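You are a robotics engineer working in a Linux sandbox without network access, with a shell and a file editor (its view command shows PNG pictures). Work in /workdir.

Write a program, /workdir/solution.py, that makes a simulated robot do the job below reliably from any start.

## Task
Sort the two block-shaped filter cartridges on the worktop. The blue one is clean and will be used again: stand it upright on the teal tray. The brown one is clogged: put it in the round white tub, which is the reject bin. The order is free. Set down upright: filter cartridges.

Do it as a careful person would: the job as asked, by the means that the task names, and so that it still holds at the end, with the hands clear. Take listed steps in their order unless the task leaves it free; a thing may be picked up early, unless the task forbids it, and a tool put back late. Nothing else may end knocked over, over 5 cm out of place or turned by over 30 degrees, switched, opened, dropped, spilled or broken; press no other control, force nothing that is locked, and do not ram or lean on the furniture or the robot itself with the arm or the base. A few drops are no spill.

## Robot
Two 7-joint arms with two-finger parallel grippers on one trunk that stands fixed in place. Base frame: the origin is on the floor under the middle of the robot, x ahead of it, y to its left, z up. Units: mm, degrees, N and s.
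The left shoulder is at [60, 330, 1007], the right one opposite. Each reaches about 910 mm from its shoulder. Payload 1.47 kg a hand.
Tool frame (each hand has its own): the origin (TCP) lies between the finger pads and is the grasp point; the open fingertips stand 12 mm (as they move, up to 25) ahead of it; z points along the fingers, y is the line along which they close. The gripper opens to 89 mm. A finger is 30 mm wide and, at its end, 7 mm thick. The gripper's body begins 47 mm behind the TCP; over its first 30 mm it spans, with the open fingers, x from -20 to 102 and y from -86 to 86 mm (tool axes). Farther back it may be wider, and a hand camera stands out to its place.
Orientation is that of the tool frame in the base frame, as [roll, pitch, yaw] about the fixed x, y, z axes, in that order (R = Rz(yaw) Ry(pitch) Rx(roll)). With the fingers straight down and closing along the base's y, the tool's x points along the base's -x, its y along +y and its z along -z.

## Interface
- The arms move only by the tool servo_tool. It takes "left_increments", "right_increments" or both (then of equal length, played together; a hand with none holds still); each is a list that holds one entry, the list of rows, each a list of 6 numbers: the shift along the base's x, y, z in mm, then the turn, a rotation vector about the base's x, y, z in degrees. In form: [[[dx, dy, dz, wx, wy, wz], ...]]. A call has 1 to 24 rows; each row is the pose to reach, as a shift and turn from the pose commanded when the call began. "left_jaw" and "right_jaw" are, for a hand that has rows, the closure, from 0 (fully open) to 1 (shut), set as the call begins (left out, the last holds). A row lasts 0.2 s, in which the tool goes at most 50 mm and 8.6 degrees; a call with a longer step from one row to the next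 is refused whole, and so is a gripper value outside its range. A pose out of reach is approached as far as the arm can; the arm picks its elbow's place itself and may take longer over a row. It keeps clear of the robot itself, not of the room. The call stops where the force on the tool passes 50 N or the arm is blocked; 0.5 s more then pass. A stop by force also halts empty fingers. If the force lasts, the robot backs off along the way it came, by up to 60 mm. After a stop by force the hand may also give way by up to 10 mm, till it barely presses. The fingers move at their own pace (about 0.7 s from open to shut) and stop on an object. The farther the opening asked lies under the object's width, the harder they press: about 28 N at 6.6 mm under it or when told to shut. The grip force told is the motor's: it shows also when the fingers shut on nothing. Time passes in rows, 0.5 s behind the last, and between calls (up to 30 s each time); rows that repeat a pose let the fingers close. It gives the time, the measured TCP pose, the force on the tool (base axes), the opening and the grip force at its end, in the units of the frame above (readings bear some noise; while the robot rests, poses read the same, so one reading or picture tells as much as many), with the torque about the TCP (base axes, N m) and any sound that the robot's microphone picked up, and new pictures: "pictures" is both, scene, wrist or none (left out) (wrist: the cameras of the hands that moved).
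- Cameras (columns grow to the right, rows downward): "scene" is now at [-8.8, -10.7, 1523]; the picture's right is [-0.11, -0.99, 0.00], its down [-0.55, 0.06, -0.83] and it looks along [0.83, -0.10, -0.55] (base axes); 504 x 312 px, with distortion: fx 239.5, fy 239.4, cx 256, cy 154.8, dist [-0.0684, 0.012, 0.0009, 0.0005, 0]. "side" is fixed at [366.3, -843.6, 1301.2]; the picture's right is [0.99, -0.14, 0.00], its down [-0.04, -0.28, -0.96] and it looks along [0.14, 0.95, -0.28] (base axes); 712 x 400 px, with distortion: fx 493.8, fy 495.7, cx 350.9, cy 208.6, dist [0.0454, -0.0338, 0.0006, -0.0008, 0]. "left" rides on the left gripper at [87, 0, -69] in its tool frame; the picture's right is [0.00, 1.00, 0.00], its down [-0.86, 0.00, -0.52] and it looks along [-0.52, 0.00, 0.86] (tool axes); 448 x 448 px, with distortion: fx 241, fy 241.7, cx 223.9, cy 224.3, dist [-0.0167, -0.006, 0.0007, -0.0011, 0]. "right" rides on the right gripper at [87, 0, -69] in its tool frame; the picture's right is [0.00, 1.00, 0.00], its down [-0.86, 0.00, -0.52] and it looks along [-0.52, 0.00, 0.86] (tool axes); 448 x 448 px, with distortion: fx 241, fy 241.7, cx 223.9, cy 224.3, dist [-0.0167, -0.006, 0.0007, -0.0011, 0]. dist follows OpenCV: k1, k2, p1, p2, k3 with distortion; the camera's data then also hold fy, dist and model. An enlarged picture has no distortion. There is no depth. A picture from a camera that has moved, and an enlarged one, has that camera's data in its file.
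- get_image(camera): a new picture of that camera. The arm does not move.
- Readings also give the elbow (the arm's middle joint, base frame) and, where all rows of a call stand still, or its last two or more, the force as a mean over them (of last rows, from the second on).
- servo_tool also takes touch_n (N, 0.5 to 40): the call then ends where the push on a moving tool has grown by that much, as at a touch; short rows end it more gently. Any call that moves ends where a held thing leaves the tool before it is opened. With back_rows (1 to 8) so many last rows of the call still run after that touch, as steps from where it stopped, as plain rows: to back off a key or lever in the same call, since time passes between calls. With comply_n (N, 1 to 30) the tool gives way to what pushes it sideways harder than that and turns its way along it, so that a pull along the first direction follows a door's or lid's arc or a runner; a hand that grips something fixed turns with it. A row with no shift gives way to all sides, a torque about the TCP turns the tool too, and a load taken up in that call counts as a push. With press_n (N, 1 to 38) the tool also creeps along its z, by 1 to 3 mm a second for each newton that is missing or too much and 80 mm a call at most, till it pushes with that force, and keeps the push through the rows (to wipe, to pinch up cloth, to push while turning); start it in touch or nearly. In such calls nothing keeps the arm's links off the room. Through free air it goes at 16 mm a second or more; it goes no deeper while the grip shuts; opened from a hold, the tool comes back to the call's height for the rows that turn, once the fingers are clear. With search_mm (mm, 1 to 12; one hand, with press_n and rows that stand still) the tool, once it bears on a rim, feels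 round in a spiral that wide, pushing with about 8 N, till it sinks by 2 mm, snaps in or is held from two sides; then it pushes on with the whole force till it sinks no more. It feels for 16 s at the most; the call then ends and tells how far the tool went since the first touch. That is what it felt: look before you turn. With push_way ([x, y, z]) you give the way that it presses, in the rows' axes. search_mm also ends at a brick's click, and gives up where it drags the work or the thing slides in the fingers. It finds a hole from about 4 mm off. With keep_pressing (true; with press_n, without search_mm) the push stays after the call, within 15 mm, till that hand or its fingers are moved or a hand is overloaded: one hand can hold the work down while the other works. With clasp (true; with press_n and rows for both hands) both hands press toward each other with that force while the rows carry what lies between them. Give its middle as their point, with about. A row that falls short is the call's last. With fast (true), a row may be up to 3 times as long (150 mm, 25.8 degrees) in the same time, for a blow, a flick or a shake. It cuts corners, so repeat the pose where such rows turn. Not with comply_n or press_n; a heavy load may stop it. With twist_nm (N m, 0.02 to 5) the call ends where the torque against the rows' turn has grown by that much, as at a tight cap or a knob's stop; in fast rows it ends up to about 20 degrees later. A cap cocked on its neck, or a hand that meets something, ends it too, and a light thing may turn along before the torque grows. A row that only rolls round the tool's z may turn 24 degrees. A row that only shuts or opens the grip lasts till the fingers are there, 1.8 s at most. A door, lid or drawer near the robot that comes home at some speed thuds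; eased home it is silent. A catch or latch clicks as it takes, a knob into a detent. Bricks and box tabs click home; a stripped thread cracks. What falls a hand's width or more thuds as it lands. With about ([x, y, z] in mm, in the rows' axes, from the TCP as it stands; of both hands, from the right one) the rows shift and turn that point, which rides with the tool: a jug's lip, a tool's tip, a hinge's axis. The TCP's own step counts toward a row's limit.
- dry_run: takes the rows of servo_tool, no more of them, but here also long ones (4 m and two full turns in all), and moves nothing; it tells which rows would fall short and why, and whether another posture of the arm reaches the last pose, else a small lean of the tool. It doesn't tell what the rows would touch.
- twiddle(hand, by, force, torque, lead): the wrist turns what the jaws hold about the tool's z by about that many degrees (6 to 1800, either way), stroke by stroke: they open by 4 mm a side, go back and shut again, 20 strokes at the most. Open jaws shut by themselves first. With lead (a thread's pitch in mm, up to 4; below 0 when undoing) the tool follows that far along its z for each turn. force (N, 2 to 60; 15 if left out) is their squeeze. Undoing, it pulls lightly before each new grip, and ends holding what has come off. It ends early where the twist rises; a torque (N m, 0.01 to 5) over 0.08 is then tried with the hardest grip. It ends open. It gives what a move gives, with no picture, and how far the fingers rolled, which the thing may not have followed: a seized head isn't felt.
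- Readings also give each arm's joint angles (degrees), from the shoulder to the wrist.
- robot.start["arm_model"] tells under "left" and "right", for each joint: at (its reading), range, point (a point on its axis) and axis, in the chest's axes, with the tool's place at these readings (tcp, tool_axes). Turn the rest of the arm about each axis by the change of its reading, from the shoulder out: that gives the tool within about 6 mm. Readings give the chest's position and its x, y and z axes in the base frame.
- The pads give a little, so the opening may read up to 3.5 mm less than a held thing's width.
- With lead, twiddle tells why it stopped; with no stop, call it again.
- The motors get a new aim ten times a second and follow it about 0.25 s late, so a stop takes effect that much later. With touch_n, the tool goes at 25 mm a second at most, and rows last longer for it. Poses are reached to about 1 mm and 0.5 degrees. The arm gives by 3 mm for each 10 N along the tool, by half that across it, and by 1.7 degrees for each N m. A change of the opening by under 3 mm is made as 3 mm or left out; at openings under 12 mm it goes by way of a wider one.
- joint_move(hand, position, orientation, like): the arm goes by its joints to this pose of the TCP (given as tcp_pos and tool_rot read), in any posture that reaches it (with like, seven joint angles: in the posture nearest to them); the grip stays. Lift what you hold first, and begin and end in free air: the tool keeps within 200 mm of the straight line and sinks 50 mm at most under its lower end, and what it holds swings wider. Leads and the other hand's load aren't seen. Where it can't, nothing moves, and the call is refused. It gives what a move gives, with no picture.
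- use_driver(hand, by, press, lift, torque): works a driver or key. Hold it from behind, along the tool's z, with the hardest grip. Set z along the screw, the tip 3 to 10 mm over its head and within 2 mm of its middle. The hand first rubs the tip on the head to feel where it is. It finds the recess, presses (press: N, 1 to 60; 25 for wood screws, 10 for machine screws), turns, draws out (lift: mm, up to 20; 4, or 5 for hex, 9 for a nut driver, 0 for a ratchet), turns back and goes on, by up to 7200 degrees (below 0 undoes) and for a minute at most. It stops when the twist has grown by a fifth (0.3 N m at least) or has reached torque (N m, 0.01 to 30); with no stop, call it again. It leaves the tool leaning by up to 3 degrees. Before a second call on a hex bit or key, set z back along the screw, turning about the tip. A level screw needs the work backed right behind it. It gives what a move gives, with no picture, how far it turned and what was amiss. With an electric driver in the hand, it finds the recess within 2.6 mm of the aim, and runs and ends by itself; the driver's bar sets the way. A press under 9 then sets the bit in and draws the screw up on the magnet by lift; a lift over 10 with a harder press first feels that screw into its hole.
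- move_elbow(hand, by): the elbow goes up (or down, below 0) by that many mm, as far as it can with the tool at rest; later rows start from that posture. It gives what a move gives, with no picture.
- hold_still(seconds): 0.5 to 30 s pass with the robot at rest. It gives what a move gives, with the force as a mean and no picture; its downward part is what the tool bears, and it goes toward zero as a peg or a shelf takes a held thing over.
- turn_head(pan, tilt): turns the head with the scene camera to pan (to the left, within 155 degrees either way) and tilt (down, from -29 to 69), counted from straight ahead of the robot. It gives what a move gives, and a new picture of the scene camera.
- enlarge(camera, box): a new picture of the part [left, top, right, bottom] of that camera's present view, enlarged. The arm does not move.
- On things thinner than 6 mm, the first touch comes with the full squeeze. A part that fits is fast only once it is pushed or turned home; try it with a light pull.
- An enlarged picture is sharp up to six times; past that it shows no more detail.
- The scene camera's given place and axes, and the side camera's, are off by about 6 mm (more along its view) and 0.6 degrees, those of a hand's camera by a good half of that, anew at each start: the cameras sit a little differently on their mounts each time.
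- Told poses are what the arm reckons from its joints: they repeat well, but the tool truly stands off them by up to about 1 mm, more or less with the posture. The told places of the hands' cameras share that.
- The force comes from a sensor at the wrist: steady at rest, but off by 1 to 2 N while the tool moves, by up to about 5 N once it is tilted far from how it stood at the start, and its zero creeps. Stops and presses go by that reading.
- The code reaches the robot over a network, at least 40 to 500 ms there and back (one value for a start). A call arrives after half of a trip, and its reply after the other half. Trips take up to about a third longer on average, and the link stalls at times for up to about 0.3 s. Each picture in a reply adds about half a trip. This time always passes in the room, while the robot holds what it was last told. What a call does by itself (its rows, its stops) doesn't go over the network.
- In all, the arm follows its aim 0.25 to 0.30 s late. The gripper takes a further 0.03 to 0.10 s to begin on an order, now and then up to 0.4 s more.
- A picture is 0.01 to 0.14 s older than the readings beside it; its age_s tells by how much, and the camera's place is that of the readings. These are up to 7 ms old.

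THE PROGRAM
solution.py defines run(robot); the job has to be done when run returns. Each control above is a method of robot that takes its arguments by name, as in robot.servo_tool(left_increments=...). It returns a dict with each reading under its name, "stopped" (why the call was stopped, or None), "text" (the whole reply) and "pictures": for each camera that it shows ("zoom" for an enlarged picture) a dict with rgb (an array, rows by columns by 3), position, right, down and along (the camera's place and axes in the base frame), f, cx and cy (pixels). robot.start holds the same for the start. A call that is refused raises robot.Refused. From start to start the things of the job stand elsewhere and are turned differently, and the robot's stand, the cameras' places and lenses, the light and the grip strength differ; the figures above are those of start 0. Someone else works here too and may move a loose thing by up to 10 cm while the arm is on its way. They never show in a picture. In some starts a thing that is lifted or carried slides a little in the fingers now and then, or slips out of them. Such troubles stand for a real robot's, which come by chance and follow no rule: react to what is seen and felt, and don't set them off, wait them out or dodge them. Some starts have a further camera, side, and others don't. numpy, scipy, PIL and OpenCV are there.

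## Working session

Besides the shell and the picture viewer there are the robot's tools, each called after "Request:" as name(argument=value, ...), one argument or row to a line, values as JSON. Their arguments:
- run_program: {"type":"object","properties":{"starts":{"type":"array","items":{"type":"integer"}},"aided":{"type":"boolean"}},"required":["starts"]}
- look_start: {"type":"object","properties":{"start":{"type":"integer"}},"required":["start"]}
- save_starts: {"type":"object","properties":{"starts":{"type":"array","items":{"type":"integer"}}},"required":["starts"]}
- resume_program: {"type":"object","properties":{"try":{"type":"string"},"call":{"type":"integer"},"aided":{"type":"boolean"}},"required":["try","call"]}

Start 0 reads:
t: 0.0
left_tcp_pos: [285.0, 268.4, 1286.3]
left_tool_rot: [-180.0, 0.0, -180.0]
left_ft_force: [0.0, 0.0, 0.0]
left_ft_torque: [0.0, 0.0, 0.0]
left_opening: 88.7
left_gripper_force: 0.1
left_joint angles: [55.2, -32.1, -18.1, 87.0, -11.4, 123.3, -146.6]
left_elbow: [9.0, 432.1, 1282.0]
right_tcp_pos: [317.0, -49.8, 1273.1]
right_tool_rot: [-180.0, 0.0, 180.0]
right_ft_force: [0.0, 0.0, 0.0]
right_ft_torque: [0.0, 0.0, 0.0]
right_opening: 88.7
right_gripper_force: 0.1
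right_joint angles: [41.6, -4.9, 5.3, 69.6, 0.5, 115.3, -132.9]
right_elbow: [77.1, -307.9, 1303.1]
chest position: [-0.1, -0.1, 1007.1]
chest axes: [[1.0, 0.0, 0.0], [0.0, 1.0, 0.0], [0.0, 0.0, 1.0]]
head pan, tilt: [-6.5, 33.4]
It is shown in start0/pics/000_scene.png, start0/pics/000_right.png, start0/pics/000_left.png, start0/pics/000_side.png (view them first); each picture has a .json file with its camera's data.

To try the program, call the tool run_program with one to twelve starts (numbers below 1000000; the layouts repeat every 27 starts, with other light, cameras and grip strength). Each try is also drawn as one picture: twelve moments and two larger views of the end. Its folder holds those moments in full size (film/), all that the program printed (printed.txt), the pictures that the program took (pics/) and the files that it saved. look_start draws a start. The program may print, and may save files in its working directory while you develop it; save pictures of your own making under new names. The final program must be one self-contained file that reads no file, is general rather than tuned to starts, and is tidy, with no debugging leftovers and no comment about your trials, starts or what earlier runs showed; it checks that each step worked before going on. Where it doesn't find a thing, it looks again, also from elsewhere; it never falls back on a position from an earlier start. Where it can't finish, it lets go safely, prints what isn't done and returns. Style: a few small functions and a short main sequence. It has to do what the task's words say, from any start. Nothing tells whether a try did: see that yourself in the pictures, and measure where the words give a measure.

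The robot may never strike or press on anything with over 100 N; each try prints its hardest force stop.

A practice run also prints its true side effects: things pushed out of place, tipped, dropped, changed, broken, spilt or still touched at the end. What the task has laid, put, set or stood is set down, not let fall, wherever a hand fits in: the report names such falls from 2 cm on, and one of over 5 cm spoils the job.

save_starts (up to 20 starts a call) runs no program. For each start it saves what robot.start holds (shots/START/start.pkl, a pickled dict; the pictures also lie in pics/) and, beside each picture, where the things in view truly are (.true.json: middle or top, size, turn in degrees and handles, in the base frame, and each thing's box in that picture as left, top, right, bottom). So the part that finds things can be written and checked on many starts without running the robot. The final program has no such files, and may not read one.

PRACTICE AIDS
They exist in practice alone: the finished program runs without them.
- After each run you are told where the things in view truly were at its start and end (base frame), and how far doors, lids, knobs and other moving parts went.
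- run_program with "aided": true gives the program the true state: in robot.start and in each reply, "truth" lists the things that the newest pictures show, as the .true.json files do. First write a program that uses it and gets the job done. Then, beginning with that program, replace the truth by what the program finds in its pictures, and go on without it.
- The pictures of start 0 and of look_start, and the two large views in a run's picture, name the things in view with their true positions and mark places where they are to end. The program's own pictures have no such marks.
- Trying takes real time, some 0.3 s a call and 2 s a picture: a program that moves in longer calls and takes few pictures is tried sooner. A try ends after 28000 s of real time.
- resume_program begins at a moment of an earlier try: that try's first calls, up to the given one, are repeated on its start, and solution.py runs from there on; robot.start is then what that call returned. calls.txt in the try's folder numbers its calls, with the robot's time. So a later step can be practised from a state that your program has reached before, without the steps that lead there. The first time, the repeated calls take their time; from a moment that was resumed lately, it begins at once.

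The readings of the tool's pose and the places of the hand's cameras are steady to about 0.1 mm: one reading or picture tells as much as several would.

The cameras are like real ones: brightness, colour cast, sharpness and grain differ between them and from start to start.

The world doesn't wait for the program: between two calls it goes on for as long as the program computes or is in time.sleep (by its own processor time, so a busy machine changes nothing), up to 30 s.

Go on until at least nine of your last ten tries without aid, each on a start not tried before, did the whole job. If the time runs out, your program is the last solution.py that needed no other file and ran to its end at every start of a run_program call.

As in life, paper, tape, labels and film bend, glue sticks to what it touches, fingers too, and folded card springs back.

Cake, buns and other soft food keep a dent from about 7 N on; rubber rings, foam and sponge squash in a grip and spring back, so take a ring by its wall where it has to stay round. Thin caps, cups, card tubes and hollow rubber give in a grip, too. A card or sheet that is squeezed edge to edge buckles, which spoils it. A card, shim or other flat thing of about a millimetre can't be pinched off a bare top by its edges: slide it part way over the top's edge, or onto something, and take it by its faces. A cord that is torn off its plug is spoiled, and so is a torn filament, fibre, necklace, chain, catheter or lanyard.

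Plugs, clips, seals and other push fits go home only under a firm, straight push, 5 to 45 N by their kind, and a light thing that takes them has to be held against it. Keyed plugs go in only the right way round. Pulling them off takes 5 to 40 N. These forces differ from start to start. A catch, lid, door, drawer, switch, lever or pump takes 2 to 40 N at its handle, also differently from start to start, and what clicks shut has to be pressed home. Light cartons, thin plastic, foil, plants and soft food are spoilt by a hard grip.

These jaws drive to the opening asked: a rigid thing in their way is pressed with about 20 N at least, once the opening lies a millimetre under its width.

```bash
cd /workdir; ls -laR . | head -60; cat start0/pics/*.json | head -150; python3 -c "import cv2, scipy, numpy; print(cv2.__version__, scipy.__version__, numpy.__version__)"; nproc
```

```text
.:
total 16
drwxr-xr-x  4 agent agent 4096 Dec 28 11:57 .
drwxr-xr-x 22 root  root  4096 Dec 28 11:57 ..
drwxr-xr-x  2 agent agent 4096 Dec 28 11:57 pics
drwxr-xr-x  3 agent agent 4096 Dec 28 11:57 start0

./pics:
total 8
drwxr-xr-x 2 agent agent 4096 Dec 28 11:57 .
drwxr-xr-x 4 agent agent 4096 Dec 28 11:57 ..

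./start0:
total 12
drwxr-xr-x 3 agent agent 4096 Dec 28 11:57 .
drwxr-xr-x 4 agent agent 4096 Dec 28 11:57 ..
drwxr-xr-x 2 agent agent 4096 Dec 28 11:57 pics

./start0/pics:
total 1164
drwxr-xr-x 2 agent agent   4096 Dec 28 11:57 .
drwxr-xr-x 3 agent agent   4096 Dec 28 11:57 ..
-rw-r--r-- 1 agent agent    273 Jan  1  1970 000_left.json
-rw-r--r-- 1 agent agent 307796 Jan  1  1970 000_left.png
-rw-r--r-- 1 agent agent    270 Jan  1  1970 000_right.json
-rw-r--r-- 1 agent agent 289250 Jan  1  1970 000_right.png
-rw-r--r-- 1 agent agent    272 Jan  1  1970 000_scene.json
-rw-r--r-- 1 agent agent 202553 Jan  1  1970 000_scene.png
-rw-r--r-- 1 agent agent    276 Jan  1  1970 000_side.json
-rw-r--r-- 1 agent agent 359758 Jan  1  1970 000_side.png
{"position": [199.3, 268.5, 1355.8], "right": [-0.0015, 1.0, -0.0004], "down": [0.8561, 0.0015, 0.5169], "along": [0.5169, 0.0004, -0.8561], "f": 241.0, "cx": 223.9, "cy": 224.3, "fy": 241.7, "dist": [-0.0167, -0.006, 0.0007, -0.0011, 0], "model": "radial", "age_s": 0.022}{"position": [230.0, -51.0, 1342.1], "right": [-0.0012, 1.0, -0.0], "down": [0.8559, 0.0011, 0.5171], "along": [0.5171, 0.0006, -0.8559], "f": 241.0, "cx": 223.9, "cy": 224.3, "fy": 241.7, "dist": [-0.0167, -0.006, 0.0007, -0.0011, 0], "model": "radial", "age_s": 0.028}{"position": [-8.8, -10.7, 1523.0], "right": [-0.1139, -0.9935, 0.0], "down": [-0.5476, 0.0628, -0.8344], "along": [0.8289, -0.0951, -0.5512], "f": 239.5, "cx": 256.0, "cy": 154.8, "fy": 239.4, "dist": [-0.0684, 0.012, 0.0009, 0.0005, 0], "model": "radial", "age_s": 0.04}{"position": [366.3, -843.6, 1301.2], "right": [0.9896, -0.1438, 0.0], "down": [-0.0407, -0.2802, -0.9591], "along": [0.1379, 0.9491, -0.2832], "f": 493.8, "cx": 350.9, "cy": 208.6, "fy": 495.7, "dist": [0.0454, -0.0338, 0.0006, -0.0008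, 0], "model": "radial", "age_s": 0.079}4.12.0 1.16.1 2.3.5
2
```

View /workdir/start0/pics/000_scene.png

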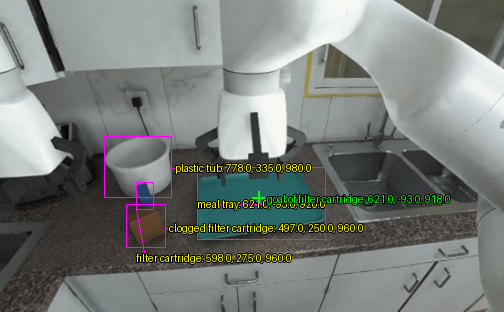

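View /workdir/start0/pics/000_right.png

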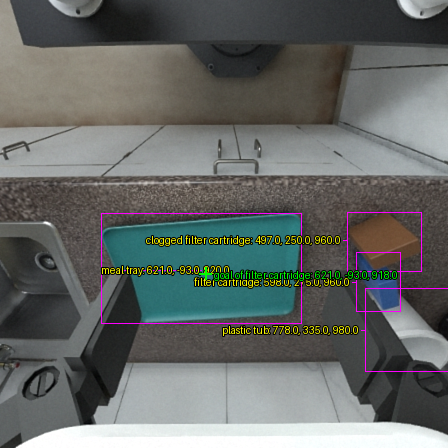

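View /workdir/start0/pics/000_left.png

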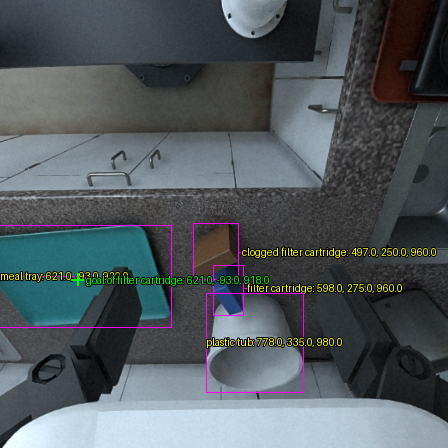

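View /workdir/start0/pics/000_side.png

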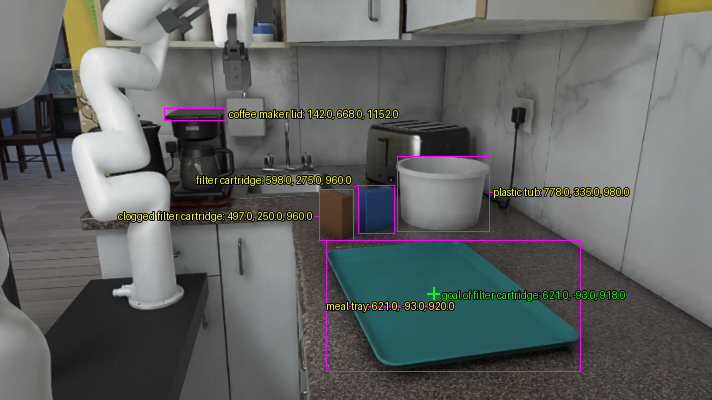

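Request:
save_starts(
  starts=[0,1,2,3,4,5,6,7,8,9,10,11,12,13,14,15,16,17,18,19],
)

```text
shots/0: start.pkl, pics/000_scene.true.json, pics/000_right.true.json, pics/000_left.true.json, pics/000_side.true.json
shots/1: start.pkl, pics/000_scene.true.json, pics/000_right.true.json, pics/000_left.true.json, pics/000_side.true.json
shots/2: start.pkl, pics/000_scene.true.json, pics/000_right.true.json, pics/000_left.true.json, pics/000_side.true.json
shots/3: start.pkl, pics/000_scene.true.json, pics/000_right.true.json, pics/000_left.true.json, pics/000_side.true.json
shots/4: start.pkl, pics/000_scene.true.json, pics/000_right.true.json, pics/000_left.true.json, pics/000_side.true.json
shots/5: start.pkl, pics/000_scene.true.json, pics/000_right.true.json, pics/000_left.true.json, pics/000_side.true.json
shots/6: start.pkl, pics/000_scene.true.json, pics/000_right.true.json, pics/000_left.true.json, pics/000_side.true.json
shots/7: start.pkl, pics/000_scene.true.json, pics/000_right.true.json, pics/000_left.true.json, pics/000_side.true.json
shots/8: start.pkl, pics/000_scene.true.json, pics/000_right.true.json, pics/000_left.true.json, pics/000_side.true.json
shots/9: start.pkl, pics/000_scene.true.json, pics/000_right.true.json, pics/000_left.true.json, pics/000_side.true.json
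shots/10: start.pkl, pics/000_scene.true.json, pics/000_right.true.json, pics/000_left.true.json, pics/000_side.true.json
shots/11: start.pkl, pics/000_scene.true.json, pics/000_right.true.json, pics/000_left.true.json, pics/000_side.true.json
shots/12: start.pkl, pics/000_scene.true.json, pics/000_right.true.json, pics/000_left.true.json, pics/000_side.true.json
shots/13: start.pkl, pics/000_scene.true.json, pics/000_right.true.json, pics/000_left.true.json, pics/000_side.true.json
shots/14: start.pkl, pics/000_scene.true.json, pics/000_right.true.json, pics/000_left.true.json, pics/000_side.true.json
shots/15: start.pkl, pics/000_scene.true.json, pics/000_right.true.json, pics/000_left.true.json, pics/000_side.true.json
shots/16: start.pkl, pics/000_scene.true.json, pics/000_right.true.json, pics/000_left.true.json, pics/000_side.true.json
shots/17: start.pkl, pics/000_scene.true.json, pics/000_right.true.json, pics/000_left.true.json, pics/000_side.true.json
shots/18: start.pkl, pics/000_scene.true.json, pics/000_right.true.json, pics/000_left.true.json, pics/000_side.true.json
shots/19: start.pkl, pics/000_scene.true.json, pics/000_right.true.json, pics/000_left.true.json, pics/000_side.true.json
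```

Request:
save_starts(
  starts=[20,21,22,23,24,25,26,27,28,29,30,31,32,33,34,35,36,37,38,39],
)

```text
shots/20: start.pkl, pics/000_scene.true.json, pics/000_right.true.json, pics/000_left.true.json, pics/000_side.true.json
shots/21: start.pkl, pics/000_scene.true.json, pics/000_right.true.json, pics/000_left.true.json, pics/000_side.true.json
shots/22: start.pkl, pics/000_scene.true.json, pics/000_right.true.json, pics/000_left.true.json, pics/000_side.true.json
shots/23: start.pkl, pics/000_scene.true.json, pics/000_right.true.json, pics/000_left.true.json, pics/000_side.true.json
shots/24: start.pkl, pics/000_scene.true.json, pics/000_right.true.json, pics/000_left.true.json, pics/000_side.true.json
shots/25: start.pkl, pics/000_scene.true.json, pics/000_right.true.json, pics/000_left.true.json, pics/000_side.true.json
shots/26: start.pkl, pics/000_scene.true.json, pics/000_right.true.json, pics/000_left.true.json, pics/000_side.true.json
shots/27: start.pkl, pics/000_scene.true.json, pics/000_right.true.json, pics/000_left.true.json, pics/000_side.true.json
shots/28: start.pkl, pics/000_scene.true.json, pics/000_right.true.json, pics/000_left.true.json, pics/000_side.true.json
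shots/29: start.pkl, pics/000_scene.true.json, pics/000_right.true.json, pics/000_left.true.json, pics/000_side.true.json
shots/30: start.pkl, pics/000_scene.true.json, pics/000_right.true.json, pics/000_left.true.json, pics/000_side.true.json
shots/31: start.pkl, pics/000_scene.true.json, pics/000_right.true.json, pics/000_left.true.json, pics/000_side.true.json
shots/32: start.pkl, pics/000_scene.true.json, pics/000_right.true.json, pics/000_left.true.json, pics/000_side.true.json
shots/33: start.pkl, pics/000_scene.true.json, pics/000_right.true.json, pics/000_left.true.json, pics/000_side.true.json
shots/34: start.pkl, pics/000_scene.true.json, pics/000_right.true.json, pics/000_left.true.json, pics/000_side.true.json
shots/35: start.pkl, pics/000_scene.true.json, pics/000_right.true.json, pics/000_left.true.json, pics/000_side.true.json
shots/36: start.pkl, pics/000_scene.true.json, pics/000_right.true.json, pics/000_left.true.json, pics/000_side.true.json
shots/37: start.pkl, pics/000_scene.true.json, pics/000_right.true.json, pics/000_left.true.json, pics/000_side.true.json
shots/38: start.pkl, pics/000_scene.true.json, pics/000_right.true.json, pics/000_left.true.json, pics/000_side.true.json
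shots/39: start.pkl, pics/000_scene.true.json, pics/000_right.true.json, pics/000_left.true.json, pics/000_side.true.json
```

```bash
cd /workdir; cat shots/0/pics/000_scene.true.json; echo; cat shots/0/pics/000_side.true.json; echo; python3 -c "
import pickle
d=pickle.load(open('shots/0/start.pkl','rb'))
for k,v in d.items():
    if k=='pictures':
        for c,p in v.items():
            print(c,{a:(b if a!='rgb' else b.shape) for a,b in p.items()})
    else: print(repr(k),v)
"
```

```text
{"time_s": 0.0, "things": [{"name": "filter cartridge", "centre": [598.0, 275.0, 960.0], "size": [84.0, 34.0, 100.0], "yaw": 25.0, "tilt": 0, "foot_top_z": [910.0, 1010.0], "box": [136, 182, 153, 209]}, {"name": "meal tray", "centre": [621.0, -93.0, 920.0], "size": [410.0, 300.0, 20.0], "yaw": 95.0, "tilt": 0, "foot_top_z": [910.0, 930.0], "box": [197, 167, 325, 239]}, {"name": "clogged filter cartridge", "centre": [497.0, 250.0, 960.0], "size": [84.0, 34.0, 100.0], "yaw": 121.0, "tilt": 0, "foot_top_z": [910.0, 1010.0], "box": [126, 204, 165, 247]}, {"name": "plastic tub", "centre": [778.0, 335.0, 980.0], "size": [216.0, 216.0, 140.0], "yaw": 88.0, "tilt": 0, "foot_top_z": [910.0, 1050.0], "box": [104, 136, 171, 197]}, {"name": "coffee maker lid", "centre": [142.0, 668.0, 1152.0], "handles": [[142.0, 557.0, 1153.0]], "moves": "turns", "axis": [-1.0, 0.0, 0.0], "pivot": [142.0, 772.0, 1158.0], "now": -0.0, "shut_open": [0.0, 88.0]}]}
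{"time_s": 0.0, "things": [{"name": "filter cartridge", "centre": [598.0, 275.0, 960.0], "size": [84.0, 34.0, 100.0], "yaw": 25.0, "tilt": 0, "foot_top_z": [910.0, 1010.0], "box": [358, 185, 394, 233]}, {"name": "meal tray", "centre": [621.0, -93.0, 920.0], "size": [410.0, 300.0, 20.0], "yaw": 95.0, "tilt": 0, "foot_top_z": [910.0, 930.0], "box": [326, 240, 580, 371]}, {"name": "clogged filter cartridge", "centre": [497.0, 250.0, 960.0], "size": [84.0, 34.0, 100.0], "yaw": 121.0, "tilt": 0, "foot_top_z": [910.0, 1010.0], "box": [319, 189, 353, 240]}, {"name": "plastic tub", "centre": [778.0, 335.0, 980.0], "size": [216.0, 216.0, 140.0], "yaw": 88.0, "tilt": 0, "foot_top_z": [910.0, 1050.0], "box": [397, 156, 489, 231]}, {"name": "coffee maker lid", "centre": [142.0, 668.0, 1152.0], "handles": [[142.0, 557.0, 1153.0]], "moves": "turns", "axis": [-1.0, 0.0, 0.0], "pivot": [142.0, 772.0, 1158.0], "now": -0.0, "shut_open": [0.0, 88.0], "box": [164, 108, 225, 120]}]}
'stopped' None
'text' t: 0.0
left_tcp_pos: [285.0, 268.4, 1286.3]
left_tool_rot: [-180.0, 0.0, -180.0]
left_ft_force: [0.0, 0.0, 0.0]
left_ft_torque: [0.0, 0.0, 0.0]
left_opening: 88.7
left_gripper_force: 0.1
left_joint angles: [55.2, -32.1, -18.1, 87.0, -11.4, 123.3, -146.6]
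left_elbow: [9.0, 432.1, 1282.0]
right_tcp_pos: [317.0, -49.8, 1273.1]
right_tool_rot: [-180.0, 0.0, 180.0]
right_ft_force: [0.0, 0.0, 0.0]
right_ft_torque: [0.0, 0.0, 0.0]
right_opening: 88.7
right_gripper_force: 0.1
right_joint angles: [41.6, -4.9, 5.3, 69.6, 0.5, 115.3, -132.9]
right_elbow: [77.1, -307.9, 1303.1]
chest position: [-0.1, -0.1, 1007.1]
chest axes: [[1.0, 0.0, 0.0], [0.0, 1.0, 0.0], [0.0, 0.0, 1.0]]
head pan, tilt: [-6.5, 33.4]
't' 0.0
'left_tcp_pos' [285.0, 268.4, 1286.3]
'left_tool_rot' [-180.0, 0.0, -180.0]
'left_ft_force' [0.0, 0.0, 0.0]
'left_ft_torque' [0.0, 0.0, 0.0]
'left_opening' 88.7
'left_gripper_force' 0.1
'left_joint angles' [55.2, -32.1, -18.1, 87.0, -11.4, 123.3, -146.6]
'left_elbow' [9.0, 432.1, 1282.0]
'right_tcp_pos' [317.0, -49.8, 1273.1]
'right_tool_rot' [-180.0, 0.0, 180.0]
'right_ft_force' [0.0, 0.0, 0.0]
'right_ft_torque' [0.0, 0.0, 0.0]
'right_opening' 88.7
'right_gripper_force' 0.1
'right_joint angles' [41.6, -4.9, 5.3, 69.6, 0.5, 115.3, -132.9]
'right_elbow' [77.1, -307.9, 1303.1]
'chest position' [-0.1, -0.1, 1007.1]
'chest axes' [[1.0, 0.0, 0.0], [0.0, 1.0, 0.0], [0.0, 0.0, 1.0]]
'head pan, tilt' [-6.5, 33.4]
scene {'position': array([  -8.8,  -10.7, 1523. ]), 'right': array([-0.1139, -0.9935,  0.    ]), 'down': array([-0.5476,  0.0628, -0.8344]), 'along': array([ 0.8289, -0.0951, -0.5512]), 'f': 239.5, 'cx': 256.0, 'cy': 154.8, 'fy': 239.4, 'dist': array([-0.0684,  0.012 ,  0.0009,  0.0005,  0.    ]), 'model': 'radial', 'age_s': 0.04, 'rgb': (312, 504, 3)}
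right {'position': array([ 230. ,  -51. , 1342.1]), 'right': array([-0.0012,  1.    , -0.    ]), 'down': array([0.8559, 0.0011, 0.5171]), 'along': array([ 5.171e-01,  6.000e-04, -8.559e-01]), 'f': 241.0, 'cx': 223.9, 'cy': 224.3, 'fy': 241.7, 'dist': array([-0.0167, -0.006 ,  0.0007, -0.0011,  0.    ]), 'model': 'radial', 'age_s': 0.028, 'rgb': (448, 448, 3)}
left {'position': array([ 199.3,  268.5, 1355.8]), 'right': array([-1.5e-03,  1.0e+00, -4.0e-04]), 'down': array([0.8561, 0.0015, 0.5169]), 'along': array([ 5.169e-01,  4.000e-04, -8.561e-01]), 'f': 241.0, 'cx': 223.9, 'cy': 224.3, 'fy': 241.7, 'dist': array([-0.0167, -0.006 ,  0.0007, -0.0011,  0.    ]), 'model': 'radial', 'age_s': 0.022, 'rgb': (448, 448, 3)}
side {'position': array([ 366.3, -843.6, 1301.2]), 'right': array([ 0.9896, -0.1438,  0.    ]), 'down': array([-0.0407, -0.2802, -0.9591]), 'along': array([ 0.1379,  0.9491, -0.2832]), 'f': 493.8, 'cx': 350.9, 'cy': 208.6, 'fy': 495.7, 'dist': array([ 0.0454, -0.0338,  0.0006, -0.0008,  0.    ]), 'model': 'radial', 'age_s': 0.079, 'rgb': (400, 712, 3)}
'arm_model' {'left': {'at': [55.23, -32.06, -18.13, 86.99, -11.39, 123.26, -146.58], 'range': [[-175.0, 175.0], [-116.0, 118.0], [-175.0, 175.0], [-3.0, 181.0], [-175.0, 175.0], [-95.0, 178.0], [-175.0, 175.0]], 'point': [[60.0, 330.0, 0.0], [60.0, 330.0, 0.0], [-28.7, 457.8, 248.3], [8.8, 432.4, 274.8], [221.6, 310.3, 526.1], [221.6, 310.3, 526.1], [285.0, 268.5, 429.1]], 'axis': [[0.0, 0.0, -1.0], [0.8214, 0.5703, 0.0], [0.3027, -0.4361, -0.8475], [0.6302, 0.7586, -0.1652], [-0.6981, 0.4606, -0.5482], [0.5507, 0.8347, -0.0001], [0.0003, -0.0001, 1.0]], 'slides': [False, False, False, False, False, False, False], 'tcp': [285.0, 268.5, 279.3], 'tool_axes': [[-1.0, -0.0001, 0.0003], [-0.0001, 1.0, 0.0001], [-0.0003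, 0.0001, -1.0]]}, 'right': {'at': [41.56, -4.9, 5.27, 69.61, 0.52, 115.26, -132.94], 'range': [[-175.0, 175.0], [-116.0, 118.0], [-175.0, 175.0], [-3.0, 181.0], [-175.0, 175.0], [-95.0, 178.0], [-175.0, 175.0]], 'point': [[60.0, -330.0, 0.0], [60.0, -330.0, 0.0], [41.3, -346.6, 291.9], [77.0, -308.4, 296.4], [265.1, -105.6, 512.7], [265.1, -105.6, 512.7], [316.9, -50.0, 415.7]], 'axis': [[0.0, 0.0, 1.0], [-0.6635, 0.7482, 0.0], [-0.0639, -0.0567, 0.9963], [-0.7291, 0.6844, -0.0078], [0.6165, 0.6616, 0.427], [-0.7317, 0.6816, 0.0003], [0.0, 0.0004, -1.0]], 'slides': [False, False, False, False, False, False, False], 'tcp': [316.9, -49.9, 265.9], 'tool_axes': [[-1.0, 0.0005, 0.0], [0.0005, 1.0, 0.0004], [0.0, 0.0004, -1.0]]}}
```

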